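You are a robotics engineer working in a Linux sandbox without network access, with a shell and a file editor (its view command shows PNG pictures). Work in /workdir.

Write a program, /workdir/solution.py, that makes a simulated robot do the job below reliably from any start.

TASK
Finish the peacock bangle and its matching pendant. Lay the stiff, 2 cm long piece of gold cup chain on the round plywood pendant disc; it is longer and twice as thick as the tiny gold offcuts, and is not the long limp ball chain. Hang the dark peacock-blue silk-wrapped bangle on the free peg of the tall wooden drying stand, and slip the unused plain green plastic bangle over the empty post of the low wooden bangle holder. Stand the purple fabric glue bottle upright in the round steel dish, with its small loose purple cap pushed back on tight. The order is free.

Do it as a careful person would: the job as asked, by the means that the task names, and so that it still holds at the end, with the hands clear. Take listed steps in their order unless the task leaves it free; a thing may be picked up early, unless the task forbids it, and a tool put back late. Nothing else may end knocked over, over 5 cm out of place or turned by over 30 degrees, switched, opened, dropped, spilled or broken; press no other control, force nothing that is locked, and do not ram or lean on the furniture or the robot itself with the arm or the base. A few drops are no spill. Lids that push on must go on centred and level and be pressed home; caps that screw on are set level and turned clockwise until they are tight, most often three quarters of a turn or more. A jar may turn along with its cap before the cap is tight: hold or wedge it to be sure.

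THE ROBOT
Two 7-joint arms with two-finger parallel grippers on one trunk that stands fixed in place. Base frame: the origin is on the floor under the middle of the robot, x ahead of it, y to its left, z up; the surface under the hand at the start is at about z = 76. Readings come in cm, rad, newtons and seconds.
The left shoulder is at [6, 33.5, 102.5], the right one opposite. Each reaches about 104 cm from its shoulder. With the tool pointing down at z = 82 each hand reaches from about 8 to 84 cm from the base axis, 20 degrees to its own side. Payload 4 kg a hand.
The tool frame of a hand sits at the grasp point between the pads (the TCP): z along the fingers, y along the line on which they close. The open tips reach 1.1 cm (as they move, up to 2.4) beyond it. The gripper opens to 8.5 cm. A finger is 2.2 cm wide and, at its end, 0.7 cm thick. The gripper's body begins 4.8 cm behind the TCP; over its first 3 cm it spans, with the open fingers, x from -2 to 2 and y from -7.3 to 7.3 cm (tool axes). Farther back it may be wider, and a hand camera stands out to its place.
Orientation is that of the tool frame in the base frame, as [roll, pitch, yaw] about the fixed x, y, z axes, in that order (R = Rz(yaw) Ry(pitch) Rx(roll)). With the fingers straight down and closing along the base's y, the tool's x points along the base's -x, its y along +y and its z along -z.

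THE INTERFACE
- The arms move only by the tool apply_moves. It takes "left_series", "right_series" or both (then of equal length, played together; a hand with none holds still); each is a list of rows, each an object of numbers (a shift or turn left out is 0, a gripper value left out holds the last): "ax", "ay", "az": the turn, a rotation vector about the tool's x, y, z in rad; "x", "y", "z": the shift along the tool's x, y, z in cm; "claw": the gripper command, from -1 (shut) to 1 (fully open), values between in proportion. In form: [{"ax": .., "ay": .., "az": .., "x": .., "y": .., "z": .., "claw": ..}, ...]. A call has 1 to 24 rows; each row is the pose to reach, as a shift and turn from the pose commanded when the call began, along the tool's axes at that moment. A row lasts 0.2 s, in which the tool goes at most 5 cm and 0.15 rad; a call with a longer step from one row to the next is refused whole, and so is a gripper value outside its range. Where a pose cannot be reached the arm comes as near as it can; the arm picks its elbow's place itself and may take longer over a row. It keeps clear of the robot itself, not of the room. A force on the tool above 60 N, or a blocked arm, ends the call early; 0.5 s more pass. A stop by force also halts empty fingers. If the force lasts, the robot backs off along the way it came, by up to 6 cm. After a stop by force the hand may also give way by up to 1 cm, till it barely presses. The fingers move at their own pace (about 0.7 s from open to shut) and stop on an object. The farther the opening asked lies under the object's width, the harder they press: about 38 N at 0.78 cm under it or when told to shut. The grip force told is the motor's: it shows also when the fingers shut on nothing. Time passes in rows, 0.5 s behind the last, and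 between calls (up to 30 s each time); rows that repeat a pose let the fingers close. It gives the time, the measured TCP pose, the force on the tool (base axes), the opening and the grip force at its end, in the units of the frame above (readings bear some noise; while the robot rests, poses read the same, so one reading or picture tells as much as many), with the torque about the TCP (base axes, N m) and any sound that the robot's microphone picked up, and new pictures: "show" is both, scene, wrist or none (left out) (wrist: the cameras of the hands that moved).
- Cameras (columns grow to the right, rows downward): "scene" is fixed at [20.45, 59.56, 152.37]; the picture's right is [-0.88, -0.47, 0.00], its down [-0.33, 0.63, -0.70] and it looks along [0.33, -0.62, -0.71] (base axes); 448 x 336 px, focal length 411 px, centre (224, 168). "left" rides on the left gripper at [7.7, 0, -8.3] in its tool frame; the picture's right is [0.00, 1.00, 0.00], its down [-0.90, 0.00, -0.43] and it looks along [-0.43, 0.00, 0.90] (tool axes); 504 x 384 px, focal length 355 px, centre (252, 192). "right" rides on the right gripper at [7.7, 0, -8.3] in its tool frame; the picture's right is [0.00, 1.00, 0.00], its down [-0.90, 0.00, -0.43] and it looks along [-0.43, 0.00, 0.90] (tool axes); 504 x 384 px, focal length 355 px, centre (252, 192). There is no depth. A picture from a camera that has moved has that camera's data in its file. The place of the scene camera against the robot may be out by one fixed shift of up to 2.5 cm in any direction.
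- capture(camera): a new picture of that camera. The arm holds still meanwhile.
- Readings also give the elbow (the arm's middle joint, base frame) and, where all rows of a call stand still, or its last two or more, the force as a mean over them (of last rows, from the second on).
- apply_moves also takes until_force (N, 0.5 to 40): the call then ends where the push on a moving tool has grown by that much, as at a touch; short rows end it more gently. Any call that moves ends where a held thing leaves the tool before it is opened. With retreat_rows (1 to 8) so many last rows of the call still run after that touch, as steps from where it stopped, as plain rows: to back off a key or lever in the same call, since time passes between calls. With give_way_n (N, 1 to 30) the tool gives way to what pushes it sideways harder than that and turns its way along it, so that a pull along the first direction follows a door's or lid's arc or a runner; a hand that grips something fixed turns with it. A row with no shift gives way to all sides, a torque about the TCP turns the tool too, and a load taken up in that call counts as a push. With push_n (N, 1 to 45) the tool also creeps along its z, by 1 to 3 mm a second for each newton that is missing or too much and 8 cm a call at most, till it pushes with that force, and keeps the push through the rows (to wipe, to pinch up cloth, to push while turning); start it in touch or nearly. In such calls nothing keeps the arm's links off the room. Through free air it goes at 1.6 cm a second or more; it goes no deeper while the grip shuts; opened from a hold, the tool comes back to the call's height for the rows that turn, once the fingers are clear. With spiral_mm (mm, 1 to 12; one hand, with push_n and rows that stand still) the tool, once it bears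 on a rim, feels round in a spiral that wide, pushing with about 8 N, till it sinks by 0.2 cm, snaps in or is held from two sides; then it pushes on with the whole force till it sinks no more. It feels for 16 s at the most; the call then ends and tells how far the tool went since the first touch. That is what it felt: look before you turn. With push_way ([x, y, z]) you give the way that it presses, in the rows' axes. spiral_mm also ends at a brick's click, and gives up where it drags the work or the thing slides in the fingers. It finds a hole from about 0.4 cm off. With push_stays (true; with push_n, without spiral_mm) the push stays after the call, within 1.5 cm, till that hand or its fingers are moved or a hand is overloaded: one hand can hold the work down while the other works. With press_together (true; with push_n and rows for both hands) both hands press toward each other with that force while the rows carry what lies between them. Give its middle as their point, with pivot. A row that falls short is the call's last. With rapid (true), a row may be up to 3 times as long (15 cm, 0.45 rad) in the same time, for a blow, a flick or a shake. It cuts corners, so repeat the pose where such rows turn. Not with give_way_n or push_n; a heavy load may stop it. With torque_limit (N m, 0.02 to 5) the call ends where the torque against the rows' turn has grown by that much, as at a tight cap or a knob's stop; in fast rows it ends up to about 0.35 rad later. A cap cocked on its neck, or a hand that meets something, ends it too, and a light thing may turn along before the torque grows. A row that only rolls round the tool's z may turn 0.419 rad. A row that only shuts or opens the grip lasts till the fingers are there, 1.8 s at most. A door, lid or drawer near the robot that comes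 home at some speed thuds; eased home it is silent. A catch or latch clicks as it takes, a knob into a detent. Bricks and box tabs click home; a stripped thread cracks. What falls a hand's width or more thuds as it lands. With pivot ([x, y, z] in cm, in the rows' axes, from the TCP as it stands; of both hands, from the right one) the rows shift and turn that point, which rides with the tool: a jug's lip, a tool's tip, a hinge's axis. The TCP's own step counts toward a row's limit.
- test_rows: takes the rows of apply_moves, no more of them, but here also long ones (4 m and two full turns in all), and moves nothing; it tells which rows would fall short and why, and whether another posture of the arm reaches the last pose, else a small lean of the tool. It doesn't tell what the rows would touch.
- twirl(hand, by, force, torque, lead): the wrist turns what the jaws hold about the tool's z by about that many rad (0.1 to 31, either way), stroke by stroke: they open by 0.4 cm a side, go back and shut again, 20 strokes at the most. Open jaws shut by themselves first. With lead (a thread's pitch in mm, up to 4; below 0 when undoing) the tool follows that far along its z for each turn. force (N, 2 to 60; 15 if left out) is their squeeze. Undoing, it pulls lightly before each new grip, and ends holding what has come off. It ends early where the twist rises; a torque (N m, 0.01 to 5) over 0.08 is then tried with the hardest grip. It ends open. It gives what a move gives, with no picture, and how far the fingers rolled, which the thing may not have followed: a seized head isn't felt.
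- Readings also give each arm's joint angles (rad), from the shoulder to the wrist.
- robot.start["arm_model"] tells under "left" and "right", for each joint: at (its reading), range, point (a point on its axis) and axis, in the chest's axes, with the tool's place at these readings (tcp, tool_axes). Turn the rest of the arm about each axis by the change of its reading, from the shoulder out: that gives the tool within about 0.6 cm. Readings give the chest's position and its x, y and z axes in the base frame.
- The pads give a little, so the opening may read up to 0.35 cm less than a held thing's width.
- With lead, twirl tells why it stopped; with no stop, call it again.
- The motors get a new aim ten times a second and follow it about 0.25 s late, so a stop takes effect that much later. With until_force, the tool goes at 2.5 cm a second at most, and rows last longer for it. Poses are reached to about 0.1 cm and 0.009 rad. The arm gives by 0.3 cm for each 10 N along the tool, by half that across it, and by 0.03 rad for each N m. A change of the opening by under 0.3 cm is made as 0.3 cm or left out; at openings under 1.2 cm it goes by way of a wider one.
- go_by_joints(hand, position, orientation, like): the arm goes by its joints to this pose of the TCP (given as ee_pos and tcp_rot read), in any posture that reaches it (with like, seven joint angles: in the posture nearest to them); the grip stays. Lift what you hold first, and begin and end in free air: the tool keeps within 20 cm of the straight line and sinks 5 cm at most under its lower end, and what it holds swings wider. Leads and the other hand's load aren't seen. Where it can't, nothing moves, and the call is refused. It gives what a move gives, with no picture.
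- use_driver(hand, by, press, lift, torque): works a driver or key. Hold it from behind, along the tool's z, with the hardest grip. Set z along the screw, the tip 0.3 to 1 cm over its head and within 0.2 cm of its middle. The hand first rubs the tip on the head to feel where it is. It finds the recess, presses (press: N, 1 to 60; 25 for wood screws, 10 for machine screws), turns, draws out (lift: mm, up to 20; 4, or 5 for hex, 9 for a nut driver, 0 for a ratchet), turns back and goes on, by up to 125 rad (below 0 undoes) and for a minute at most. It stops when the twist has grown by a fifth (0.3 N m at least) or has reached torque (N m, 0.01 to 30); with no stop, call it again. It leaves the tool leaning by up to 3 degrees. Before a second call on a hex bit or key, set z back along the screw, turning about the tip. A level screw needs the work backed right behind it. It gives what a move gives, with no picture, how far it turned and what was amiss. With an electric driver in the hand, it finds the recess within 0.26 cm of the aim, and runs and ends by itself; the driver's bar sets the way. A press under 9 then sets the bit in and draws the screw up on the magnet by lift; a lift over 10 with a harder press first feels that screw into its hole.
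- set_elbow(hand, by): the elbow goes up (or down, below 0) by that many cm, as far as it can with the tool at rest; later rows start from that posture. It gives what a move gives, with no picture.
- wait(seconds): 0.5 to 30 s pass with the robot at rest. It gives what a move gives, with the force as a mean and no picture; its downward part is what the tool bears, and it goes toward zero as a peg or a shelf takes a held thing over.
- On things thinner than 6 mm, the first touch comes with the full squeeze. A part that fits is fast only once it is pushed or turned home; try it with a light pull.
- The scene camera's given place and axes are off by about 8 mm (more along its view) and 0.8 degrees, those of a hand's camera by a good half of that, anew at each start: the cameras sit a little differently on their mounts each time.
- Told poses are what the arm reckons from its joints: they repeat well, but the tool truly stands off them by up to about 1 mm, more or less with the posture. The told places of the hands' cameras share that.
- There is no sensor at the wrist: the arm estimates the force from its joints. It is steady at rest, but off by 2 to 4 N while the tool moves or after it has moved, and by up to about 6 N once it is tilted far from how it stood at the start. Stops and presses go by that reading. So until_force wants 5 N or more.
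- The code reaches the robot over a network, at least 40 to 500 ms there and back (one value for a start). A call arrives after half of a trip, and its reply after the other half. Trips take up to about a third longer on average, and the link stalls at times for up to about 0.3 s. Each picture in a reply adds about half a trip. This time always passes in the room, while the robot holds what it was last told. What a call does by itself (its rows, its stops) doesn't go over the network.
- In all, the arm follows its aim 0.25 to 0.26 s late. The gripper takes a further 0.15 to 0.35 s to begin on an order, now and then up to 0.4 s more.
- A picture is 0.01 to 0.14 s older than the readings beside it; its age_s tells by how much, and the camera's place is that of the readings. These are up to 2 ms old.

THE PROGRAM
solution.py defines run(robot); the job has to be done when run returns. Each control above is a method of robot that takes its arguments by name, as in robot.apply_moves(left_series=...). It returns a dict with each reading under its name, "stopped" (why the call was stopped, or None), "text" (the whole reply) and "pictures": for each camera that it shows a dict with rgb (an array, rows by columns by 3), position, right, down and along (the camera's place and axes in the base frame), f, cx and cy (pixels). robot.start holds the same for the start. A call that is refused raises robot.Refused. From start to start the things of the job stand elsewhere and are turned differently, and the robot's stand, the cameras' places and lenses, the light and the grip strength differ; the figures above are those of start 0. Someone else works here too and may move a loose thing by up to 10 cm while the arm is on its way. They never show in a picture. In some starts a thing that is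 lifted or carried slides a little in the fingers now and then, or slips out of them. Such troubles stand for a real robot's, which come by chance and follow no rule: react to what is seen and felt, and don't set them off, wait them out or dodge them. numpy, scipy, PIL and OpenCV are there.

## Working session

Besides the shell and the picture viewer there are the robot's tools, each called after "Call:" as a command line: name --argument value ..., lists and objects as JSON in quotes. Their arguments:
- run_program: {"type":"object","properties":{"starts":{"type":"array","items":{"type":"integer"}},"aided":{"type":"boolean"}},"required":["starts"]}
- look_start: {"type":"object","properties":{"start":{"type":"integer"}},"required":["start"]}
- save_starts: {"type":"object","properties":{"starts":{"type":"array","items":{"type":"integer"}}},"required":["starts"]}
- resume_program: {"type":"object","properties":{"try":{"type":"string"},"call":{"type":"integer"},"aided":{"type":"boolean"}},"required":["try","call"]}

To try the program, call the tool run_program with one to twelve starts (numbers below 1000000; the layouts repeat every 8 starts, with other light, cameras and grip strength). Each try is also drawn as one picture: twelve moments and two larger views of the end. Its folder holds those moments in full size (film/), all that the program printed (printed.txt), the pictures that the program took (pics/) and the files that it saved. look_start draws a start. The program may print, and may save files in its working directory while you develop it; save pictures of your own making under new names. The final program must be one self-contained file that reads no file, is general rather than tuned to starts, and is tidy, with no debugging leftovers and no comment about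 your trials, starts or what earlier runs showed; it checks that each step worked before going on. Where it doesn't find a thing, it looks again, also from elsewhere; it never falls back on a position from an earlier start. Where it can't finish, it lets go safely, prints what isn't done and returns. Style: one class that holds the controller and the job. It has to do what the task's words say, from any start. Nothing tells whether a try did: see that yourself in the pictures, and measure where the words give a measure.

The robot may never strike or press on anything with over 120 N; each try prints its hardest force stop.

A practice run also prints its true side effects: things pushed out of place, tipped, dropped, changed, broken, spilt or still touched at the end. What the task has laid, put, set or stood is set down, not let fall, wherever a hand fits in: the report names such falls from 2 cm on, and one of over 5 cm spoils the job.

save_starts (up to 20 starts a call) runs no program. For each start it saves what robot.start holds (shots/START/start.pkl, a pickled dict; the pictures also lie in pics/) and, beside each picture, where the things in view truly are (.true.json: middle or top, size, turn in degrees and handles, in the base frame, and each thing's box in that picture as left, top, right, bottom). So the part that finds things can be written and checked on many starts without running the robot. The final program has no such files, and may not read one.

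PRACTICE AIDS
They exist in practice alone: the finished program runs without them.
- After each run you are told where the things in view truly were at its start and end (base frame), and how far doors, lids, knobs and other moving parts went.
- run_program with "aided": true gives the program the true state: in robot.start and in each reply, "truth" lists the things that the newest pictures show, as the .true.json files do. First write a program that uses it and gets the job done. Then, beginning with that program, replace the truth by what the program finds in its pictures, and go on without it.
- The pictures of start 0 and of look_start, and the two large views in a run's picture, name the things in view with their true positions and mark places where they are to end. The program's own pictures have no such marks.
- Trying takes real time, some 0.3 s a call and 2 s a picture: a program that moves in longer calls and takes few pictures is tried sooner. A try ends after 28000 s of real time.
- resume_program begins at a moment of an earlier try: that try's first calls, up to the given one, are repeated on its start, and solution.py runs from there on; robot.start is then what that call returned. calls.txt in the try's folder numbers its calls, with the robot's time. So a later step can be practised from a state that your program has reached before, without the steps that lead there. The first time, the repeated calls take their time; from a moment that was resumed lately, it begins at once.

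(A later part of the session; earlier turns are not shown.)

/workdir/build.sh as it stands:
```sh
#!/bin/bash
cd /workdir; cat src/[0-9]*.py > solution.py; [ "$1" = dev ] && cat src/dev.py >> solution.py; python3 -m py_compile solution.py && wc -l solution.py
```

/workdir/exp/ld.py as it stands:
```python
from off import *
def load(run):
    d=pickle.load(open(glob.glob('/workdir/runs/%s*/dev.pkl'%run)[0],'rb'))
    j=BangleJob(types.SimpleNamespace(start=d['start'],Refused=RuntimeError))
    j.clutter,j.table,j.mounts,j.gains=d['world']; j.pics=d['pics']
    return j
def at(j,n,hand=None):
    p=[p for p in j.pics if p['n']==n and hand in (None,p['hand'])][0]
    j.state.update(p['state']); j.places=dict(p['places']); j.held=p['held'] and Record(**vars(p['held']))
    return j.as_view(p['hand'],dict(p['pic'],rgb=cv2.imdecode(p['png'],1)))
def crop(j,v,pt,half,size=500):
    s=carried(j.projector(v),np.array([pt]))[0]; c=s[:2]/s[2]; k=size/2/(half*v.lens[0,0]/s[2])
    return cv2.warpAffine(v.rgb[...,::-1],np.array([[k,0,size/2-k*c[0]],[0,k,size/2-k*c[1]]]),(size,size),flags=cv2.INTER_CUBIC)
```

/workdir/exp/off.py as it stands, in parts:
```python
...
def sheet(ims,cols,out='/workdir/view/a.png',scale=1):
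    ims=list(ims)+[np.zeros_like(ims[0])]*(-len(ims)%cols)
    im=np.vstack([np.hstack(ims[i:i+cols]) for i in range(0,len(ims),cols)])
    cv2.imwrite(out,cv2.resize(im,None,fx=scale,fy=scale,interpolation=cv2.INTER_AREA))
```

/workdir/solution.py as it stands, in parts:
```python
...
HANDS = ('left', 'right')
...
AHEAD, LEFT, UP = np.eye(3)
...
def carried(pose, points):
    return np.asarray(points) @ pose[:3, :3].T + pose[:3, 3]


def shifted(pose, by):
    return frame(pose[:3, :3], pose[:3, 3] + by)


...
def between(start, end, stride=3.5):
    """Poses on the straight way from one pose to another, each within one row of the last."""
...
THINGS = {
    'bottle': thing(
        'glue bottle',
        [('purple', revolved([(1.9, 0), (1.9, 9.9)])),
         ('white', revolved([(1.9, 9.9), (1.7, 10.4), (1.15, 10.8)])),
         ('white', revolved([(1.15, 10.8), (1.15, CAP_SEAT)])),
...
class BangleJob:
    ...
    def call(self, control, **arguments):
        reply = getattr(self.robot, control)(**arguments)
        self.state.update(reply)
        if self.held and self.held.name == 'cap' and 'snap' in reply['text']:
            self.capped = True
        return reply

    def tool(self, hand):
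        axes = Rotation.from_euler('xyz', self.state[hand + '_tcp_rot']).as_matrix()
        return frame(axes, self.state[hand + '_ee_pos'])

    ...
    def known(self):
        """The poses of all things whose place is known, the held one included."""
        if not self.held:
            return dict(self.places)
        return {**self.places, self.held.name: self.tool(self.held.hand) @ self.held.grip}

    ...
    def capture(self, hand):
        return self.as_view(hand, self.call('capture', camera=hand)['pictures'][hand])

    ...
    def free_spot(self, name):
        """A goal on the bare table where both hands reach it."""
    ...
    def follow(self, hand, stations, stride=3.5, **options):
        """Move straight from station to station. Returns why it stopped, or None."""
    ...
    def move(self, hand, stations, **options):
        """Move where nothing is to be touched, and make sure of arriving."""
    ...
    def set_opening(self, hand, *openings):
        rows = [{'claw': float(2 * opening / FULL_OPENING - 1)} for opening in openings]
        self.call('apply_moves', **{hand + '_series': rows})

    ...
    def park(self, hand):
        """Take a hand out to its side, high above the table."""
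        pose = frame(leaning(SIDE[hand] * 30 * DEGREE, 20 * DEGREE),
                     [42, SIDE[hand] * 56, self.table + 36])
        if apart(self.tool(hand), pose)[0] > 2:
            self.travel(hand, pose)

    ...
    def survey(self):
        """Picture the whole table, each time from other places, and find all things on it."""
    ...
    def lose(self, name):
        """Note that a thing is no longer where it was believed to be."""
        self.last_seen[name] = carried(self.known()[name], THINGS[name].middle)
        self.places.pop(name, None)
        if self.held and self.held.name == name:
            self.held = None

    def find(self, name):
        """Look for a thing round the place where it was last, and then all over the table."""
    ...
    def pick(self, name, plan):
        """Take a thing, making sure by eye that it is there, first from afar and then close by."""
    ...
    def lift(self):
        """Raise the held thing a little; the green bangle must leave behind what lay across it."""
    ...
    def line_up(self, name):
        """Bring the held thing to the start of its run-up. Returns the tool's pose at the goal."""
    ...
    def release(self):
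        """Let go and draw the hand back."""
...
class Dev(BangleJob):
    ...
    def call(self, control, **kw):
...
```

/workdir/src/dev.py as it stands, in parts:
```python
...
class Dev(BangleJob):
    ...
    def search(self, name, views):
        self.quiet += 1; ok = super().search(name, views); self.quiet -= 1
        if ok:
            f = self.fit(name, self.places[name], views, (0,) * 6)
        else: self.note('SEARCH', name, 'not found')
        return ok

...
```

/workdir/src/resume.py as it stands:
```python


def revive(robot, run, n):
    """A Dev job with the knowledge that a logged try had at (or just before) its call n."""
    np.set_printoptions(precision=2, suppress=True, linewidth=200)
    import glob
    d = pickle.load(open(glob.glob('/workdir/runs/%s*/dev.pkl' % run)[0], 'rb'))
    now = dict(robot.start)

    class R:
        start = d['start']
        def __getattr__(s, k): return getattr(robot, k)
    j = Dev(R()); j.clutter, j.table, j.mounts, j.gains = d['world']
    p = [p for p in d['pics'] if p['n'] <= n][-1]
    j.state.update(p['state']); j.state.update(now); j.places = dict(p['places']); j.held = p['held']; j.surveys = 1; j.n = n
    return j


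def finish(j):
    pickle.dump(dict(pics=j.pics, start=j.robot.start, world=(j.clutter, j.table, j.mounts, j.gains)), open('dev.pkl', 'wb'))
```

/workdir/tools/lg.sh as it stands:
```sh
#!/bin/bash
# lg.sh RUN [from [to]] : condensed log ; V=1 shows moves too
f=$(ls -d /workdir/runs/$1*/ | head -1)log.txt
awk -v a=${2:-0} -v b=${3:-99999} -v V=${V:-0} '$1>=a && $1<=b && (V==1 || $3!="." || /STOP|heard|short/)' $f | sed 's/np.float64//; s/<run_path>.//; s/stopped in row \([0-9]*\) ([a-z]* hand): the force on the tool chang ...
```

```bash
cd /workdir; for s in 24 25 26 27 28 29 30 31; do echo "-- $s"; grep -B1 "did not close\|== lift" runs/021_start$s/log.txt | grep "  \. . 6 " | awk '{print $1,$4,$0}' | sed 's/  */ /g; s/\[ /[/g' | cut -d' ' -f1,8-19 | head -5; done
```

```text
-- 24
162 [73.39 -10.45 78.52] hd-15 t35 w6.80 g31.6 F [1 2 0] q
192 [74.37 9.52 78.82] hd-15 t43f w5.28 g12.9 F [0 2 2] q
-- 25
160 [73.64 -0.38 78.46] hd-0 t35 w6.83 g31.7 F [2 2 -1] q
190 [74.21 19.47 78.74] hd-15 t50 w5.29 g11.8 F [1 0 1] q
-- 26
164 [78.43 -5.37 78.35] hd-15 t35 w6.83 g29.6 F [-1 0 -1] q
195 [79.4 14.41 78.77] hd-16 t43 w5.19 g10.1 F [1 1 2] q
-- 27
209 [73.35 -5.37 78.33] hd0 t35 w6.85 g28.9 F [-3 0 0] q
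264 [74.73 14.86 78.68] hd-44 t50 w5.38 g11.7 F [0 0 2] q
380 [70.64 6.97 78.71] hd-75 t50 w5.18 g10.6 F [-1 0 1] q
-- 28
165 [68.38 -5.51 78.38] hd-15 t35 w6.83 g25.2 F [-2 1 -2] q
345 [71.31 13.61 79.03] hd-1 t43 w5.20 g9.5 F [-2 2 4] q
854 [65.45 1.43 78.85] hd-105 t43f w5.32 g10.4 F [-4 0 1] q
-- 29
163 [78.4 -0.53 78.51] hd-15 t35 w6.80 g28.6 F [1 1 3] q
320 [80.83 18.61 78.8 ] hd15 t43 w5.28 g12.6 F [-2 -1 1]
-- 30
163 [78.39 -10.42 78.44] hd-15 t35 w6.80 g31.2 F [-2 1 2] q
193 [79.15 9.37 78.76] hd-15 t50 w5.00 g13.1 F [-2 1 4] q
-- 31
164 [68.49 -5.44 78.42] hd-15 t35 w6.83 g41.2 F [1 0 1] q
195 [69.47 14.41 78.84] hd-15 t43 w5.04 g11.9 F [-2 0 1] q
```

```bash
cd /workdir; for r in 021_start27 021_start28 013_start12; do for n in $(grep "left the tool" runs/$r/log.txt | grep "  \. " | awk '{print $1}'); do echo "--- $r $n"; V=1 W=190 tools/lg.sh $r $((n-4)) $((n+1)) | grep -v "SETBACK\|FIT" | sed 's/STOP stopped in//; s/the held thing.*//'; done; done
```

```text
--- 021_start27 118
114 179 . r 3 [50.53 0.95 79.27] hd0 t55 w2.94 g0.1 F [-1 -1 1] q [1. 0.9 -0.1 2. -1.2 -1. 0.2] e128 
115 181 . r 1 [50.53 0.96 79.27] hd0 t55 w1.15 g30.4 F [-1 -1 1] q [1. 0.9 -0.1 2. -1.2 -1. 0.2] e128 
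115 181 == lift 
116 182 . r 5 [50.52 1.02 83.2] hd0 t55 w1.15 g30.0 F [-2 1 1] q [1. 0.8 -0.1 2.1 -1.2 -0.9 0.3] e131 
116 182 == put cap
118 186 . r 22 [68.98 -8.03 98.92] hd7 t55 w0.00 g24.5 F [-1 0 3] q [0.5 0.5 -0. 1.8 -1.2 -0.4 1.] e139  row 13 (right hand): 
119 187 == look_round 
--- 021_start27 267
263 439 . l 3 [74.72 14.83 78.65] hd-45 t50 w8.48 g0.0 F [0 -1 0] q [-0.4 1.2 -0.8 1.6 -0.5 -0. 1.6] e118 
264 442 . l 6 [74.73 14.86 78.68] hd-44 t50 w5.38 g11.7 F [0 0 2] q [-0.4 1.2 -0.8 1.6 -0.5 -0. 1.6] e118 
264 442 == lift 
265 443 . l 5 [74.71 14.78 82.61] hd-45 t50 w5.12 g10.6 F [0 0 0] q [-0.4 1.1 -0.8 1.6 -0.6 0. 1.5] e122 
265 443 == put peacock
267 447 . l 21 [66.02 3.42 101.43] hd-39 t47 w4.74 g0.0 F [1 0 0] q [0.1 0.5 -0.4 1.7 -0.4 0.2 1.3] e139  row 13 (left hand): 
268 449 == look_round 
--- 021_start27 414
411 697 . l 7 [47.74 13.83 85.67] hd-52 t0 w0.35 g25.0 F [0 0 0] q [0.9 0.6 0.7 1.8 -0.5 0.9 0.6] e136 
413 699 . l 4 [47.73 13.84 85.67] hd-52 t0 w0.35 g25.7 F [0 0 0] q [0.9 0.6 0.7 1.8 -0.5 0.9 0.6] e136 
413 699 == bring_in chain
414 702 . l 14 {'until_force': 8} [47.8 13.82 79.97] hd-52 t0 w0.00 g24.6 F [1 0 1] q [0.8 0.7 0.6 1.8 -0.6 0.8 0.6] e133  row 12 (left hand): 
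415 704 . l 14 {'until_force': 5} [47.79 13.86 79.] hd-52 t0 w0.00 g19.6 F [1 0 2] q [0.8 0.8 0.6 1.8 -0.6 0.8 0.6] e133 STOP r8 touch
--- 021_start28 348
344 700 . l 3 [71.27 13.62 78.67] hd-0 t43 w8.52 g0.0 F [-2 2 1] q [0.8 1. 0.6 1.7 0.4 -0.2 -1.] e126 
345 704 . l 6 [71.31 13.61 79.03] hd-1 t43 w5.20 g9.5 F [-2 2 4] q [0.8 1. 0.6 1.8 0.4 -0.2 -1.] e127 
345 704 == lift 
346 705 . l 5 [71.27 13.66 82.74] hd-0 t43 w5.17 g9.3 F [-2 1 -2] q [0.7 0.9 0.5 1.7 0.5 -0.1 -1.] e130 
346 705 == put peacock
348 710 . l 21 [57.97 -2.3 101.83] hd-8 t38 w4.76 g0.1 F [-1 1 -1] q [0.7 0.5 -0.2 1.6 0.7 0.7 -0.1] e140  row 17 (left hand): 
349 712 PLAN chain ('left', (0.3))
349 712 == pick chain
--- 021_start28 857
853 1772 . l 3 [65.36 1.36 78.72] hd-105 t43f w8.52 g0.0 F [-3 0 -1] q [0.2 1.2 0.1 0.9 -0.9 1.2 -1.1] e118 
854 1774 . l 6 [65.45 1.43 78.85] hd-105 t43f w5.32 g10.4 F [-4 0 1] q [0.2 1.2 0.1 0.9 -0.9 1.2 -1.1] e118 
854 1774 == lift 
855 1776 . l 5 [65.39 1.36 82.73] hd-105 t43f w5.20 g9.1 F [-4 -1 -2] q [0.2 1.1 0.1 0.9 -0.8 1.3 -1.1] e120 
855 1776 == put peacock
857 1780 . l 21 [59.02 2.46 113.38] hd-105 t43f w4.76 g0.0 F [-2 0 -2] q [0.2 0.7 0.1 0.8 -0.8 1.7 -1.5] e134  row 10 (left hand): 
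858 1782 == look_round 
--- 013_start12 190
186 325 . r 1 [53.77 -1.08 78.94] hd153 t32f w1.09 g28.2 F [0 0 1] q [0.3 1.2 -0.2 0.8 -0.2 1.5 -0.8] e118 
186 325 == lift 
187 327 . r 5 [53.78 -1.09 82.98] hd153 t32f w1.09 g27.0 F [0 1 1] q [0.3 1.1 -0.2 0.8 -0.2 1.6 -0.9] e120 
188 327 == put cap
190 332 . r 21 [74.13 -10.75 97.74] hd22 t41 w0.00 g22.6 F [-2 0 0] q [0.2 0.6 -0.2 1.5 0.2 0.3 -0.3] e137  row 21 (right hand): 
191 334 == look_round 
--- 013_start12 350
346 598 . l 1 [69.07 14.53 78.58] hd-13 t56 w5.95 g5.3 F [4 -2 6] q [0.9 1.2 0.8 2. 0.3 -0.9 -1.] e119 
346 598 == lift 
347 600 . l 5 [69.04 14.54 82.47] hd-13 t56 w5.89 g2.9 F [0 0 3] q [0.9 1.1 0.9 2. 0.4 -0.8 -1.] e123 
348 600 == put peacock
350 603 . l 21 [65.73 10.01 105.08] hd-13 t53 w5.73 g0.1 F [1 -1 4] q [0.6 0.3 0.2 1.9 1.3 0.1 -1.2] e142  row 11 (left hand): 
351 605 == look_round 
```

```bash
cd /workdir; python3 - <<'EOF'
import glob,re,numpy as np
for f in sorted(glob.glob('runs/0[12]*/log.txt')):
    out=[]
    for l in open(f):
        m=re.search(r'^ *(\d+) .*FIT (\w+) (slid|turned) .* d \[([^\]]*)\] (\d+)deg m([-.\d]+)',l)
        if m:
            d=np.array(m.group(4).split(),float)
            if m.group(3)=='slid': last=float(m.group(6))
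            if m.group(3)=='slid' and np.linalg.norm(d)>0.45 or m.group(3)=='turned' and float(m.group(6))>last+0.08: out.append('%s %s%s(%.1f,%.1f)%s° m%s'%(m.group(1),m.group(2)[:3],m.group(3)[0],d[0],d[2],m.group(5),m.group(6)))
    if out: print(f.split('/')[1],' | '.join(out[:7]))
EOF
```

```text
019_start12 127 capt(0.1,0.1)7° m0.95 | 218 peas(-0.3,0.5)0° m0.31
019_start16 393 peas(-0.4,0.5)0° m0.68
019_start19 126 bots(-0.6,0.6)0° m0.56 | 126 bott(-0.9,0.2)13° m0.92 | 163 bots(-0.4,0.4)0° m0.58 | 163 bott(-0.7,0.0)12° m0.91 | 199 bots(-0.4,0.4)0° m0.57 | 199 bott(-0.8,0.0)12° m0.91 | 236 bots(-0.6,0.6)0° m0.55
019_start21 237 peas(-0.4,0.9)0° m0.37
019_start22 202 peas(-0.5,0.5)0° m0.30 | 204 peas(-0.4,0.5)0° m0.26 | 208 peas(-0.5,0.5)0° m0.34
019_start9 214 peas(-0.3,0.7)0° m0.37
021_start24 177 gres(0.1,-0.5)0° m0.57 | 203 peas(-0.3,0.4)0° m0.79
021_start26 91 bots(0.3,-0.4)0° m0.90
021_start30 128 capt(0.2,0.1)6° m0.93 | 131 capt(0.0,-0.1)6° m0.93 | 199 peas(0.6,0.5)0° m0.63
```

View /workdir/runs/021_start26/film.png

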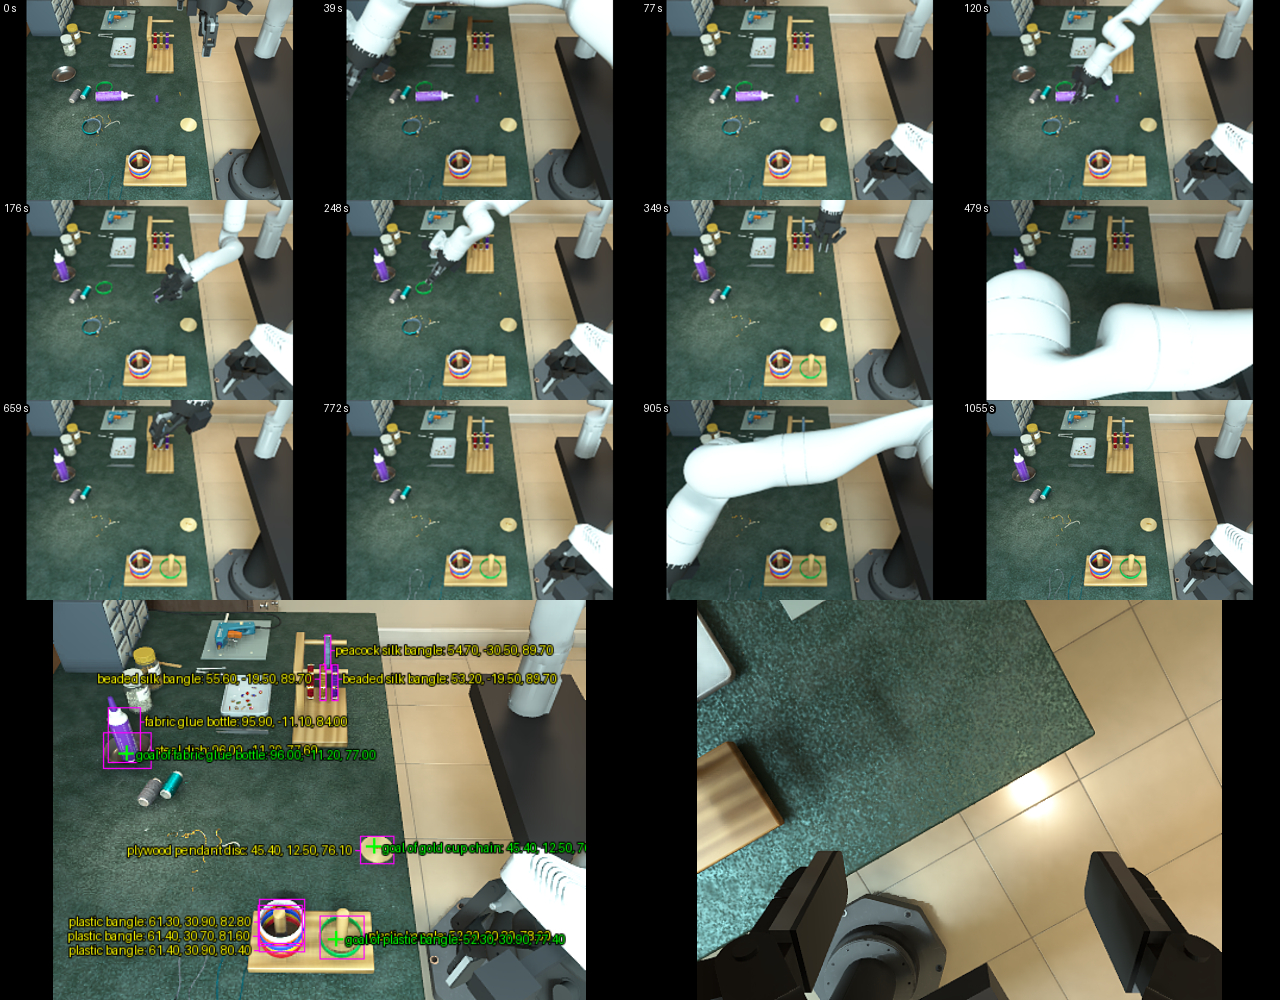

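```bash
cd /workdir; grep -h "heard" runs/021_*/log.txt | grep -v snap | sed 's/  */ /g' | cut -c1-60,150-330 | head; V=1 W=260 tools/lg.sh 021_start26 221 230 | grep -v FIT; cd exp; cat > c26.py <<'EOF'
from ld import *
j=load('021_start26'); ns=[p['n'] for p in j.pics if 219<=p['n']<=242]; print(ns)
sheet([at(j,n).rgb[...,::-1] for n in ns],3)
EOF
python3 c26.py
```

```text
118 186 . r 22 [68.98 -8.03 98.92] hd7 t55 w0.00 g24.5 F [-1ld thing left the tool; the commanded pose is now the measured one heard: thud
267 447 . l 21 [ 66.02 3.42 101.43] hd-39 t47 w4.74 g0.0 F [ld thing left the tool; the commanded pose is now the measured one heard: thud
348 710 . l 21 [ 57.97 -2.3 101.83] hd-8 t38 w4.76 g0.1 F [-eld thing left the tool; the commanded pose is now the measured one heard: thud
857 1780 . l 21 [ 59.02 2.46 113.38] hd-105 t43f w4.76 g0.0 he held thing left the tool; the commanded pose is now the measured one heard: thud
221 360 . l 8 {'until_force': 5} [47.71 -2.78 78.43] hd90 t0 w1.60 g0.1 F [1 1 0] q [1. 0.9 0.5 1.5 -0.5 0.9 1.] e129 STOP r5 touch
222 361 . l 1 [47.71 -2.79 78.44] hd90 t0 w0.35 g26.7 F [1 1 0] q [1. 0.9 0.5 1.5 -0.5 0.9 1.] e129 
222 361 == lift 
223 363 . l 5 [47.63 -2.75 82.43] hd62 t0 w0.35 g26.2 F [2 0 -1] q [1. 0.8 0.5 1.4 -0.4 1. 1.] e131 
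223 363 == put chain
225 366 . l 13 [45.51 12.43 85.71] hd-156 t0 w0.35 g26.7 F [0 1 1] q [1. 0.6 0.8 1.8 -0.6 0.9 0.3] e136 
227 368 . l 4 [45.29 12.41 85.69] hd-105 t0 w0.35 g26.5 F [0 1 1] q [1. 0.6 0.8 1.8 -0.6 0.9 0.3] e136 
227 368 == bring_in chain
228 369 . l 14 {'until_force': 8} [45.25 12.4 84.11] hd-157 t0 w0.00 g25.2 F [0 1 0] q [1. 0.7 0.8 1.8 -0.6 0.9 0.3] e135 STOP stopped in row 4 (left hand): the held thing left the tool; the commanded pose is now the measured one 
228 369 SETBACK cup chain it met something on its way in
230 372 . l 4 [45.29 12.41 85.69] hd-157 t0 w0.00 g24.7 F [-1 1 0] q [1. 0.6 0.8 1.8 -0.6 0.9 0.3] e136 
230 372 == look_round 
[219, 226, 235, 239, 242]
```

View /workdir/view/a.png

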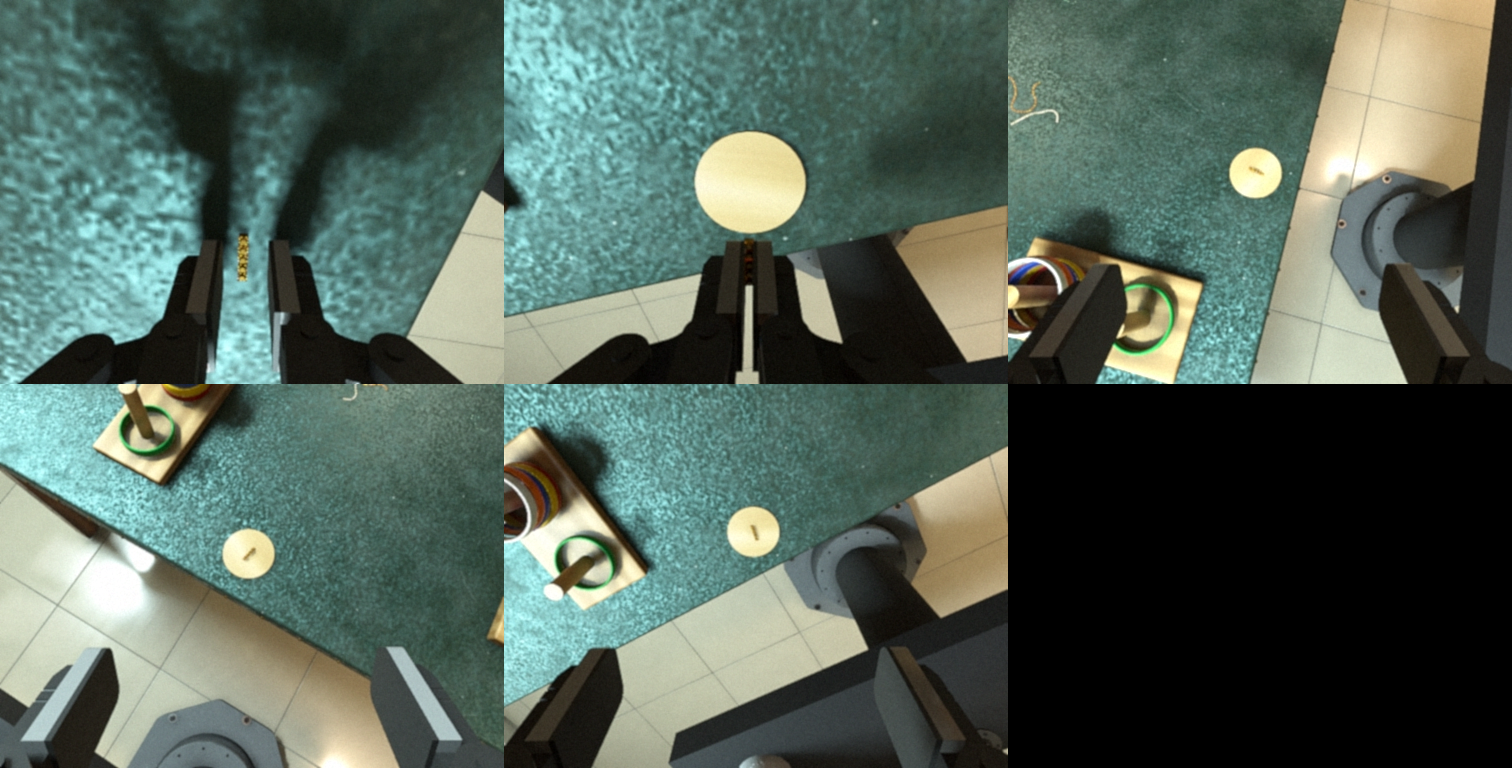

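```bash
cd /workdir; cat > exp/x3.py <<'EOF'


def run(robot):
    j = revive(robot, '021_start26', 226)
    j.set_opening('left', 2.0); r = j.call('wait', seconds=2); print(r['text'][-200:])
    j.move('left', [shifted(j.tool('left'), 10 * UP)])
EOF
./build.sh dev; cat src/resume.py exp/x3.py >> solution.py
```

```text
1534 solution.py
```

Call:
resume_program --try "021_start26" --call 226

```text
start 26: the program ran to its end; ended at 372 s after 3 calls; force stops 0; side effects: none; picture: runs/022_start26/film.png
truly, at the start (base frame, cm): gold cup chain middle [47.8, -2.8, 76.2], turned 99.0 degrees; plywood pendant disc middle [45.4, 12.5, 76.1], turned -112.0 degrees; peacock silk bangle middle [80.1, 14.2, 76.6], turned -90.0 degrees; drying peg top [55.0, -30.5, 92.7], turned -90.0 degrees; plastic bangle middle [78.5, -5.4, 76.6], turned -90.0 degrees; front bangle post top [52.4, 31.0, 77.4], turned -90.0 degrees; fabric glue bottle middle [73.2, 0.3, 77.9], turned 94.0 degrees; steel dish middle [96.0, -11.2, 77.6], turned 163.0 degrees; beaded silk bangle middle [53.2, -19.5, 89.7], turned -90.0 degrees; beaded silk bangle middle [55.6, -19.5, 89.7], turned -90.0 degrees; beaded silk bangle middle [58.0, -19.5, 89.7], turned -90.0 degrees; drying stand middle [56.0, -25.0, 84.7], turned -90.0 degrees; tweezer leg middle [72.3, -20.0, 76.4], turned to -0.0 degrees (shut 0.0, open 5.0); tweezers middle [73.5, -19.4, 76.4], turned -2.0 degrees; glue cap middle [57.0, 1.0, 77.5], turned -90.0 degrees; plastic bangle middle [61.5, 31.1, 82.9], turned -18.0 degrees
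truly, at the end (base frame, cm): gold cup chain middle [45.6, 12.4, 76.5], turned 165.0 degrees; plywood pendant disc middle [45.4, 12.5, 76.1], turned -112.0 degrees; peacock silk bangle middle [54.7, -30.5, 89.7], turned 91.0 degrees; drying peg top [55.0, -30.5, 92.7], turned -90.0 degrees; plastic bangle middle [52.3, 30.8, 78.0], turned -18.0 degrees; front bangle post top [52.3, 30.9, 77.4], turned -90.0 degrees; fabric glue bottle middle [95.9, -11.1, 84.0], turned -90.0 degrees; steel dish middle [96.0, -11.2, 77.6], turned 163.0 degrees; plastic bangle middle [61.3, 30.9, 82.8], turned -17.0 degrees; plastic bangle middle [61.4, 30.7, 81.6], turned -36.0 degrees; bangle holder middle [56.9, 31.0, 80.5], turned -90.0 degrees; plastic bangle middle [61.4, 30.9, 80.4], turned -54.0 degrees; plastic bangle middle [61.3, 30.7, 79.2], turned -72.0 degrees; plastic bangle middle [61.4, 30.9, 78.0], turned -90.0 degrees; beaded silk bangle middle [53.2, -19.5, 89.7], turned -90.0 degrees; beaded silk bangle middle [55.6, -19.5, 89.7], turned -90.0 degrees
truly, parts that move: tweezer leg turns from 0 (shut) to 5 (open) degrees: -0 at the start, -0 to -0 on the way, -0 at the end
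_joint angles: [-0.284, 0.012, 0.307, 1.669, -0.024, 1.117, 0.072]
right_elbow: [6.51, -33.69, 144.6]
chest position: [-0.0, 0.0, 102.5]
chest axes: [[1.0, 0.0, 0.0], [0.0, 1.0, 0.0], [0.0, 0.0, 1.0]]
```

```bash
cd /workdir; grep -n "== lift" -A1 runs/021_start25/log.txt | cut -c1-100 | grep "  \. "; cat > exp/x4.py <<'EOF'


def run(robot):
    run_, n = open('/workdir/exp/x4.txt').read().split(); n = int(n)
    j = revive(robot, run_, n); h = 'left'; j.held = None
    say = lambda tag, r: print(tag, r['time_s'], j.tool(h)[:3, 3].round(1), r[h + '_opening'], r[h + '_grasp_force'], r['stopped'])
    start = j.tool(h)
    if run_.endswith('25'):
        j.move(h, [shifted(start, 12 * UP)]); j.capture(h)
        for axis in ('x', 'y', 'z'):
            r = j.call('apply_moves', left_series=[{axis: s} for s in (6, -6) * 6 + (0, 0)], rapid=True); say(axis, r)
        j.capture(h)
    else:
        say('wait', j.call('wait', seconds=15)); j.capture(h)
        for p in between(start, shifted(start, 19 * UP), 4) + between(shifted(start, 19 * UP), shifted(start, [-18, -24, 19]), 4):
            s = j.follow(h, [p], stride=0.5); say('slow', j.state); j.capture(h)
            if s: break
EOF
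echo "021_start25 191" > exp/x4.txt; ./build.sh dev; cat src/resume.py exp/x4.py >> solution.py
```

```text
57- 80   155   . l 5  [68.26  5.37 83.07] hd5 t33f w3.84 g33.1 F [ 0  2 -3] q [0.7 0.8 0.2 1.5 0.5 0
95-115   229   . r 5  [51.29  5.21 83.42] hd45 t47 w1.21 g32.8 F [2 0 2] q [ 1.   0.8  0.5  2.1 -2.6
179-191   394   . l 5  [74.23 19.53 82.68] hd-15 t50 w5.12 g9.3 F [ 3  0 -2] q [-0.3  1.  -0.7  1.8 
215-218   453   . l 5  [68.85 22.13 82.41] hd125 t0 w0.36 g28.6 F [0 0 0] q [ 0.5  1.1  0.8  1.  -0.
1534 solution.py
```

Call:
resume_program --try "021_start25" --call 191

```text
start 25: the program ran to its end; ended at 421 s after 6 calls; force stops 0; side effects: bangle peacock is still touched; picture: runs/023_start25/film.png
truly, at the start (base frame, cm): gold cup chain middle [68.7, 22.1, 76.2], turned 163.0 degrees; plywood pendant disc middle [45.3, 21.4, 76.1], turned -78.0 degrees; peacock silk bangle middle [75.1, 19.2, 76.6], turned -90.0 degrees; drying peg top [50.0, -25.5, 92.7], turned -90.0 degrees; plastic bangle middle [73.5, -0.4, 76.6], turned -90.0 degrees; front bangle post top [47.4, 36.0, 77.4], turned -90.0 degrees; fabric glue bottle middle [68.2, 5.3, 77.9], turned 94.0 degrees; steel dish middle [87.7, -12.9, 77.6], turned 57.0 degrees; beaded silk bangle middle [48.2, -14.5, 89.7], turned -90.0 degrees; beaded silk bangle middle [50.6, -14.5, 89.7], turned -90.0 degrees; beaded silk bangle middle [53.0, -14.5, 89.7], turned -90.0 degrees; plastic bangle middle [56.5, 36.1, 82.9], turned -18.0 degrees; drying stand middle [51.0, -20.0, 84.7], turned -90.0 degrees; plastic bangle middle [56.7, 35.8, 81.7], turned -36.0 degrees; plastic bangle middle [56.6, 36.0, 80.5], turned -54.0 degrees; plastic bangle middle [56.4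, 35.8, 79.3], turned -72.0 degrees
truly, at the end (base frame, cm): plywood pendant disc middle [45.3, 21.4, 76.1], turned -78.0 degrees; peacock silk bangle middle [75.3, 19.2, 92.4], turned -90.0 degrees; drying peg top [50.0, -25.5, 92.7], turned -90.0 degrees; plastic bangle middle [47.2, 36.0, 78.0], turned -30.0 degrees; front bangle post top [47.4, 35.9, 77.4], turned -90.0 degrees; fabric glue bottle middle [87.8, -13.1, 84.0], turned -136.0 degrees; steel dish middle [87.7, -12.9, 77.6], turned 57.0 degrees; gold ball chain middle [72.3, 15.1, 76.1]; green stone strip middle [78.1, 14.3, 76.1], turned -164.0 degrees; silver thread end middle [79.2, 10.3, 76.0]; silk thread spool middle [84.0, 5.1, 77.4], turned 165.0 degrees; silk thread spool middle [80.3, 3.0, 77.4], turned 166.0 degrees; plastic bangle middle [56.4, 35.9, 82.9], turned -18.0 degrees; plastic bangle middle [56.6, 35.7, 81.7], turned -36.0 degrees; teal thread end middle [83.7, 1.3, 76.1]; plastic bangle middle [56.5, 35.9, 80.5], turned -54.0 degrees
truly, parts that move: tweezer leg turns from 0 (shut) to 5 (open) degrees: -0 at the start, -0 to -0 on the way, -0 at the end
x 409.8 [74.2 19.5 94.7] 5.12 9.3 None
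y 415.3 [74.2 19.5 94.7] 5.12 9.8 None
z 419.8 [74.2 19.6 94.6] 5.12 9.8 None
```

```bash
cd /workdir; echo "021_start28 346" > exp/x4.txt
```

```text
(no output)
```

Call:
resume_program --try "021_start28" --call 346

```text
start 28: the program ran to its end; ended at 758 s after 24 calls; force stops 0; side effects: none; picture: runs/024_start28/film.png
truly, at the start (base frame, cm): gold cup chain middle [66.4, 5.7, 76.2], turned 51.0 degrees; plywood pendant disc middle [42.3, 8.9, 76.1], turned -38.0 degrees; peacock silk bangle middle [70.1, 14.2, 76.6], turned -90.0 degrees; drying peg top [45.0, -30.5, 92.7], turned -90.0 degrees; plastic bangle middle [68.6, -5.4, 76.6], turned -90.0 degrees; front bangle post top [42.4, 31.0, 77.4], turned -90.0 degrees; fabric glue bottle middle [63.2, 0.3, 77.9], turned 94.0 degrees; steel dish middle [81.4, -12.5, 77.6], turned -84.0 degrees; beaded silk bangle middle [43.2, -19.5, 89.7], turned -90.0 degrees; beaded silk bangle middle [45.6, -19.5, 89.7], turned -90.0 degrees; beaded silk bangle middle [48.0, -19.5, 89.7], turned -90.0 degrees; plastic bangle middle [51.5, 31.1, 82.9], turned -18.0 degrees; plastic bangle middle [51.7, 30.9, 81.7], turned -36.0 degrees; plastic bangle middle [51.6, 31.1, 80.5], turned -54.0 degrees; plastic bangle middle [51.4, 30.8, 79.3], turned -72.0 degrees; plastic bangle middle [51.6, 31.0, 78.1], turned -90.0 degrees
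truly, at the end (base frame, cm): gold cup chain middle [66.4, 5.7, 76.2], turned 51.0 degrees; plywood pendant disc middle [42.3, 8.9, 76.1], turned -38.0 degrees; peacock silk bangle middle [59.6, -0.6, 76.6], turned -76.0 degrees; drying peg top [45.0, -30.5, 92.7], turned -90.0 degrees; plastic bangle middle [42.3, 30.9, 78.0], turned -16.0 degrees; front bangle post top [42.4, 31.0, 77.4], turned -90.0 degrees; fabric glue bottle middle [81.6, -12.7, 84.0], turned -134.0 degrees; steel dish middle [81.5, -12.5, 77.6], turned -84.0 degrees; beaded silk bangle middle [48.0, -19.5, 89.7], turned -90.0 degrees; beaded silk bangle middle [45.6, -19.5, 89.7], turned -90.0 degrees; beaded silk bangle middle [43.2, -19.5, 89.7], turned -90.0 degrees; glue cap middle [81.6, -12.7, 90.3], turned -75.0 degrees; silk thread spool middle [75.3, -2.0, 77.4], turned 166.0 degrees; tweezers middle [63.5, -19.4, 76.4], turned -2.0 degrees; tweezer leg middle [62.3, -19.9, 76.4], turned to -0.0 degrees (shut 0.0, open 5.0); gold ball chain middle [67.3, 10.1, 76.1]
truly, parts that move: tweezer leg turns from 0 (shut) to 5 (open) degrees: -0 at the start, -0 to -0 on the way, -0 at the end
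wait 721.4 [71.3 13.7 82.7] 5.17 8.7 None
slow 724.8 [71.3 13.7 86.6] 5.17 9.0 None
slow 728.2 [71.2 13.6 90.3] 5.17 8.4 None
slow 731.5 [71.2 13.7 94.2] 5.17 8.5 None
slow 734.9 [71.3 13.7 97.9] 5.17 8.5 None
slow 738.3 [ 71.2  13.7 101.7] 5.17 8.8 None
slow 741.7 [ 69.   10.6 101.7] 5.17 8.9 None
slow 745.1 [ 66.8   7.7 101.7] 5.17 8.4 None
slow 748.5 [ 64.5   4.6 101.8] 5.17 8.7 None
slow 751.9 [ 62.2   1.7 101.7] 5.17 8.4 None
slow 755.3 [ 60.   -1.4 101.7] 5.17 9.0 None
slow 757.8 [ 58.1  -3.8 101.7] 4.76 0.1 stopped in row 7 (left hand): the held thing left the tool; the commanded pose is now the measured one
```

```bash
cd /workdir; cat > exp/x5.py <<'EOF'


def run(robot):
    r = robot.wait(seconds=6); print(r['text'][:60])
    r = robot.apply_moves(left_series=[{'claw': 1.0}]); r = robot.wait(seconds=6)
EOF
tail -3 runs/024_start28/calls.txt; ./build.sh dev; cat exp/x5.py >> solution.py
```

```text
368 755.6 s capture
369 757.8 s apply_moves
370 758.2 s capture
1534 solution.py
```

Call:
resume_program --try "024_start28" --call 370

```text
start 28: the program ran to its end; ended at 774 s after 3 calls; force stops 0; side effects: none; picture: runs/025_start28/film.png
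truly, at the start (base frame, cm): gold cup chain middle [66.4, 5.7, 76.2], turned 51.0 degrees; plywood pendant disc middle [42.3, 8.9, 76.1], turned -38.0 degrees; peacock silk bangle middle [70.1, 14.2, 76.6], turned -90.0 degrees; drying peg top [45.0, -30.5, 92.7], turned -90.0 degrees; plastic bangle middle [68.6, -5.4, 76.6], turned -90.0 degrees; front bangle post top [42.4, 31.0, 77.4], turned -90.0 degrees; fabric glue bottle middle [63.2, 0.3, 77.9], turned 94.0 degrees; steel dish middle [81.4, -12.5, 77.6], turned -84.0 degrees; beaded silk bangle middle [43.2, -19.5, 89.7], turned -90.0 degrees; beaded silk bangle middle [45.6, -19.5, 89.7], turned -90.0 degrees; beaded silk bangle middle [48.0, -19.5, 89.7], turned -90.0 degrees; plastic bangle middle [51.5, 31.1, 82.9], turned -18.0 degrees; plastic bangle middle [51.7, 30.9, 81.7], turned -36.0 degrees; plastic bangle middle [51.6, 31.1, 80.5], turned -54.0 degrees; plastic bangle middle [51.4, 30.8, 79.3], turned -72.0 degrees; plastic bangle middle [51.6, 31.0, 78.1], turned -90.0 degrees
truly, at the end (base frame, cm): gold cup chain middle [66.4, 5.7, 76.2], turned 51.0 degrees; plywood pendant disc middle [42.3, 8.9, 76.1], turned -38.0 degrees; peacock silk bangle middle [58.6, -4.3, 76.6], turned -90.0 degrees; drying peg top [45.0, -30.5, 92.7], turned -90.0 degrees; plastic bangle middle [42.3, 30.9, 78.0], turned -16.0 degrees; front bangle post top [42.4, 31.0, 77.4], turned -90.0 degrees; fabric glue bottle middle [81.6, -12.7, 84.0], turned -134.0 degrees; steel dish middle [81.5, -12.5, 77.6], turned -84.0 degrees; beaded silk bangle middle [48.0, -19.5, 89.7], turned -90.0 degrees; beaded silk bangle middle [45.6, -19.5, 89.7], turned -90.0 degrees; beaded silk bangle middle [43.2,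 -19.5, 89.7], turned -90.0 degrees; glue cap middle [81.6, -12.7, 90.3], turned -75.0 degrees; tweezers middle [63.5, -19.4, 76.4], turned -2.0 degrees; silk thread spool middle [75.3, -2.0, 77.4], turned 166.0 degrees; tweezer leg middle [62.3, -19.9, 76.4], turned to -0.0 degrees (shut 0.0, open 5.0); gold ball chain middle [67.3, 10.1, 76.1]
truly, parts that move: tweezer leg turns from 0 (shut) to 5 (open) degrees: -0 at the start, -0 to -0 on the way, -0 at the end
time_s: 766.0
left_ee_pos: [57.8, -4.27, 101.72]
left_tcp_ro
```

Call:
resume_program --try "021_start28" --call 348

```text
start 28: the program ran to its end; ended at 727 s after 3 calls; force stops 0; side effects: none; picture: runs/026_start28/film.png
truly, at the start (base frame, cm): gold cup chain middle [66.4, 5.7, 76.2], turned 51.0 degrees; plywood pendant disc middle [42.3, 8.9, 76.1], turned -38.0 degrees; peacock silk bangle middle [70.1, 14.2, 76.6], turned -90.0 degrees; drying peg top [45.0, -30.5, 92.7], turned -90.0 degrees; plastic bangle middle [68.6, -5.4, 76.6], turned -90.0 degrees; front bangle post top [42.4, 31.0, 77.4], turned -90.0 degrees; fabric glue bottle middle [63.2, 0.3, 77.9], turned 94.0 degrees; steel dish middle [81.4, -12.5, 77.6], turned -84.0 degrees; beaded silk bangle middle [43.2, -19.5, 89.7], turned -90.0 degrees; beaded silk bangle middle [45.6, -19.5, 89.7], turned -90.0 degrees; beaded silk bangle middle [48.0, -19.5, 89.7], turned -90.0 degrees; plastic bangle middle [51.5, 31.1, 82.9], turned -18.0 degrees; plastic bangle middle [51.7, 30.9, 81.7], turned -36.0 degrees; plastic bangle middle [51.6, 31.1, 80.5], turned -54.0 degrees; plastic bangle middle [51.4, 30.8, 79.3], turned -72.0 degrees; plastic bangle middle [51.6, 31.0, 78.1], turned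 -90.0 degrees
truly, at the end (base frame, cm): plywood pendant disc middle [42.3, 8.9, 76.1], turned -38.0 degrees; peacock silk bangle middle [56.0, -4.9, 76.6], turned -173.0 degrees; drying peg top [45.0, -30.5, 92.7], turned -90.0 degrees; plastic bangle middle [42.3, 30.9, 78.0], turned -16.0 degrees; front bangle post top [42.4, 31.0, 77.4], turned -90.0 degrees; steel dish middle [81.5, -12.5, 77.6], turned -84.0 degrees; beaded silk bangle middle [48.0, -19.5, 89.7], turned -90.0 degrees; beaded silk bangle middle [45.6, -19.5, 89.7], turned -90.0 degrees; beaded silk bangle middle [43.2, -19.5, 89.7], turned -90.0 degrees; drying stand middle [46.0, -25.0, 84.7], turned -90.0 degrees; tweezers middle [63.5, -19.4, 76.4], turned -2.0 degrees; tweezer leg middle [62.3, -19.9, 76.4], turned to -0.0 degrees (shut 0.0, open 5.0); silk thread spool middle [75.3, -2.0, 77.4], turned 166.0 degrees; gold ball chain middle [67.3, 10.1, 76.1]; silver thread end middle [74.2, 5.3, 76.0]; oval stone middle [62.0, -32.9, 76.5], turned -11.0 degrees
truly, parts that move: tweezer leg turns from 0 (shut) to 5 (open) degrees: -0 at the start, -0 to -0 on the way, -0 at the end
time_s: 718.1
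left_ee_pos: [53.01, -8.18, 101.84]
left_tcp_r
```

Call:
resume_program --try "021_start27" --call 118

```text
start 27: the program ran to its end; ended at 200 s after 3 calls; force stops 0; side effects: none; picture: runs/027_start27/film.png
truly, at the start (base frame, cm): gold cup chain middle [36.8, 11.5, 76.2], turned 170.0 degrees; plywood pendant disc middle [47.7, 13.9, 76.1], turned 152.0 degrees; peacock silk bangle middle [75.1, 14.2, 76.6], turned -90.0 degrees; drying peg top [50.0, -30.5, 92.7], turned -90.0 degrees; plastic bangle middle [73.5, -5.4, 76.6], turned -90.0 degrees; front bangle post top [47.4, 31.0, 77.4], turned -90.0 degrees; fabric glue bottle middle [68.2, 0.3, 77.9], turned 94.0 degrees; steel dish middle [91.4, -18.2, 77.6], turned 161.0 degrees; beaded silk bangle middle [48.2, -19.5, 89.7], turned -90.0 degrees; beaded silk bangle middle [50.6, -19.5, 89.7], turned -90.0 degrees; beaded silk bangle middle [53.0, -19.5, 89.7], turned -90.0 degrees; drying stand middle [51.0, -25.0, 84.7], turned -90.0 degrees; plastic bangle middle [56.5, 31.1, 82.9], turned -18.0 degrees; plastic bangle middle [56.7, 30.8, 81.7], turned -36.0 degrees; plastic bangle middle [56.6, 31.0, 80.5], turned -54.0 degrees; plastic bangle middle [56.4, 30.8, 79.3], turned -72.0 degrees
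truly, at the end (base frame, cm): gold cup chain middle [36.8, 11.5, 76.2], turned 170.0 degrees; plywood pendant disc middle [47.7, 13.9, 76.1], turned 152.0 degrees; peacock silk bangle middle [75.1, 14.2, 76.6], turned -90.0 degrees; drying peg top [50.0, -30.5, 92.7], turned -90.0 degrees; plastic bangle middle [73.5, -5.4, 76.6], turned -90.0 degrees; front bangle post top [47.4, 31.0, 77.4], turned -90.0 degrees; fabric glue bottle middle [91.4, -18.1, 84.0], turned -89.0 degrees; steel dish middle [91.4, -18.2, 77.6], turned 161.0 degrees; silk thread spool middle [80.3, -2.0, 77.4], turned 166.0 degrees; tweezers middle [68.5, -19.4, 76.4], turned -2.0 degrees; beaded silk bangle middle [48.2, -19.5, 89.7], turned -90.0 degrees; tweezer leg middle [67.3, -20.0, 76.4], turned to -0.0 degrees (shut 0.0, open 5.0); glue cap middle [78.7, 4.1, 76.6], turned 146.0 degrees; silk thread spool middle [84.0, 0.1, 77.4], turned 165.0 degrees; silver thread end middle [79.7, 4.5, 76.1]; gold ball chain middle [72.3, 10.1, 76.1]
truly, parts that move: lamp shade turns from -35 (shut) to 35 (open) degrees: -0.3 at the start, -0.3 to -0.3 on the way, -0.3 at the end; tweezer leg turns from 0 (shut) to 5 (open) degrees: -0 at the start, -0 to -0 on the way, -0 at the end
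time_s: 192.4
left_ee_pos: [42.03, 55.93, 111.95]
left_tcp_r
```

```bash
cd /workdir; cat > exp/x5.py <<'EOF'


def run(robot):
    j = revive(robot, '021_start25', 191); j.held = None
    j.move('left', [shifted(j.tool('left'), 16 * UP)])
    r = robot.apply_moves(left_series=[{'claw': 1.0}]); print([l for l in r['text'].split('\n') if 'heard' in l]); r = robot.wait(seconds=6)
EOF
./build.sh dev; cat src/resume.py exp/x5.py >> solution.py
```

```text
1534 solution.py
```

Call:
resume_program --try "021_start25" --call 191

```text
start 25: the program ran to its end; ended at 406 s after 3 calls; force stops 0; side effects: none; picture: runs/028_start25/film.png
truly, at the start (base frame, cm): gold cup chain middle [68.7, 22.1, 76.2], turned 163.0 degrees; plywood pendant disc middle [45.3, 21.4, 76.1], turned -78.0 degrees; peacock silk bangle middle [75.1, 19.2, 76.6], turned -90.0 degrees; drying peg top [50.0, -25.5, 92.7], turned -90.0 degrees; plastic bangle middle [73.5, -0.4, 76.6], turned -90.0 degrees; front bangle post top [47.4, 36.0, 77.4], turned -90.0 degrees; fabric glue bottle middle [68.2, 5.3, 77.9], turned 94.0 degrees; steel dish middle [87.7, -12.9, 77.6], turned 57.0 degrees; beaded silk bangle middle [48.2, -14.5, 89.7], turned -90.0 degrees; beaded silk bangle middle [50.6, -14.5, 89.7], turned -90.0 degrees; beaded silk bangle middle [53.0, -14.5, 89.7], turned -90.0 degrees; plastic bangle middle [56.5, 36.1, 82.9], turned -18.0 degrees; drying stand middle [51.0, -20.0, 84.7], turned -90.0 degrees; plastic bangle middle [56.7, 35.8, 81.7], turned -36.0 degrees; plastic bangle middle [56.6, 36.0, 80.5], turned -54.0 degrees; plastic bangle middle [56.4, 35.8, 79.3], turned -72.0 degrees
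truly, at the end (base frame, cm): plywood pendant disc middle [45.3, 21.4, 76.1], turned -78.0 degrees; peacock silk bangle middle [73.8, 22.1, 76.7], turned -89.0 degrees; drying peg top [50.0, -25.5, 92.7], turned -90.0 degrees; plastic bangle middle [47.2, 36.0, 78.0], turned -30.0 degrees; front bangle post top [47.4, 35.9, 77.4], turned -90.0 degrees; fabric glue bottle middle [87.8, -13.1, 84.0], turned -136.0 degrees; steel dish middle [87.7, -12.9, 77.6], turned 57.0 degrees; gold ball chain middle [72.3, 15.1, 76.1]; gold chain offcut middle [77.2, 14.6, 76.1], turned -90.0 degrees; green stone strip middle [78.1, 14.3, 76.1], turned -164.0 degrees; gold chain offcut middle [78.8, 14.8, 76.1], turned -90.0 degrees; silver thread end middle [79.2, 10.3, 76.0]; silk thread spool middle [84.0, 5.1, 77.4], turned 165.0 degrees; silk thread spool middle [80.3, 3.0, 77.4], turned 166.0 degrees; plastic bangle middle [56.4, 35.9, 82.9], turned -18.0 degrees; plastic bangle middle [56.6, 35.7, 81.7], turned -36.0 degrees
['heard: thud']
```

```bash
cd /workdir
cat > exp/x6.py <<'EOF'


def run(robot):
    np.set_printoptions(precision=2, suppress=True, linewidth=200)
    j = Dev(robot); j.survey()
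    for name, height in (('cap', 3.5), ('green', 7), ('peacock', 12), ('chain', 7)):
        plan = j.plan(name, j.free_spot(name)); j.pick(name, plan); j.lift(); h = plan.hand
        if name == 'chain': j.line_up(name)
        else:
            low = carried(j.known()[name], THINGS[name].corners)[:, 2].min()
            j.move(h, [shifted(j.tool(h), (j.table + height - low) * UP)])
        j.release(); j.call('wait', seconds=2); j.lose(name)
        if name != 'chain': j.find(name)
        print(name, j.places.get(name, np.eye(4))[:3, 2:].T.round(2).tolist())
    for h in HANDS: j.park(h)
    finish(j)
EOF
./build.sh dev; cat src/resume.py exp/x6.py >> solution.py
```

```text
1534 solution.py
```

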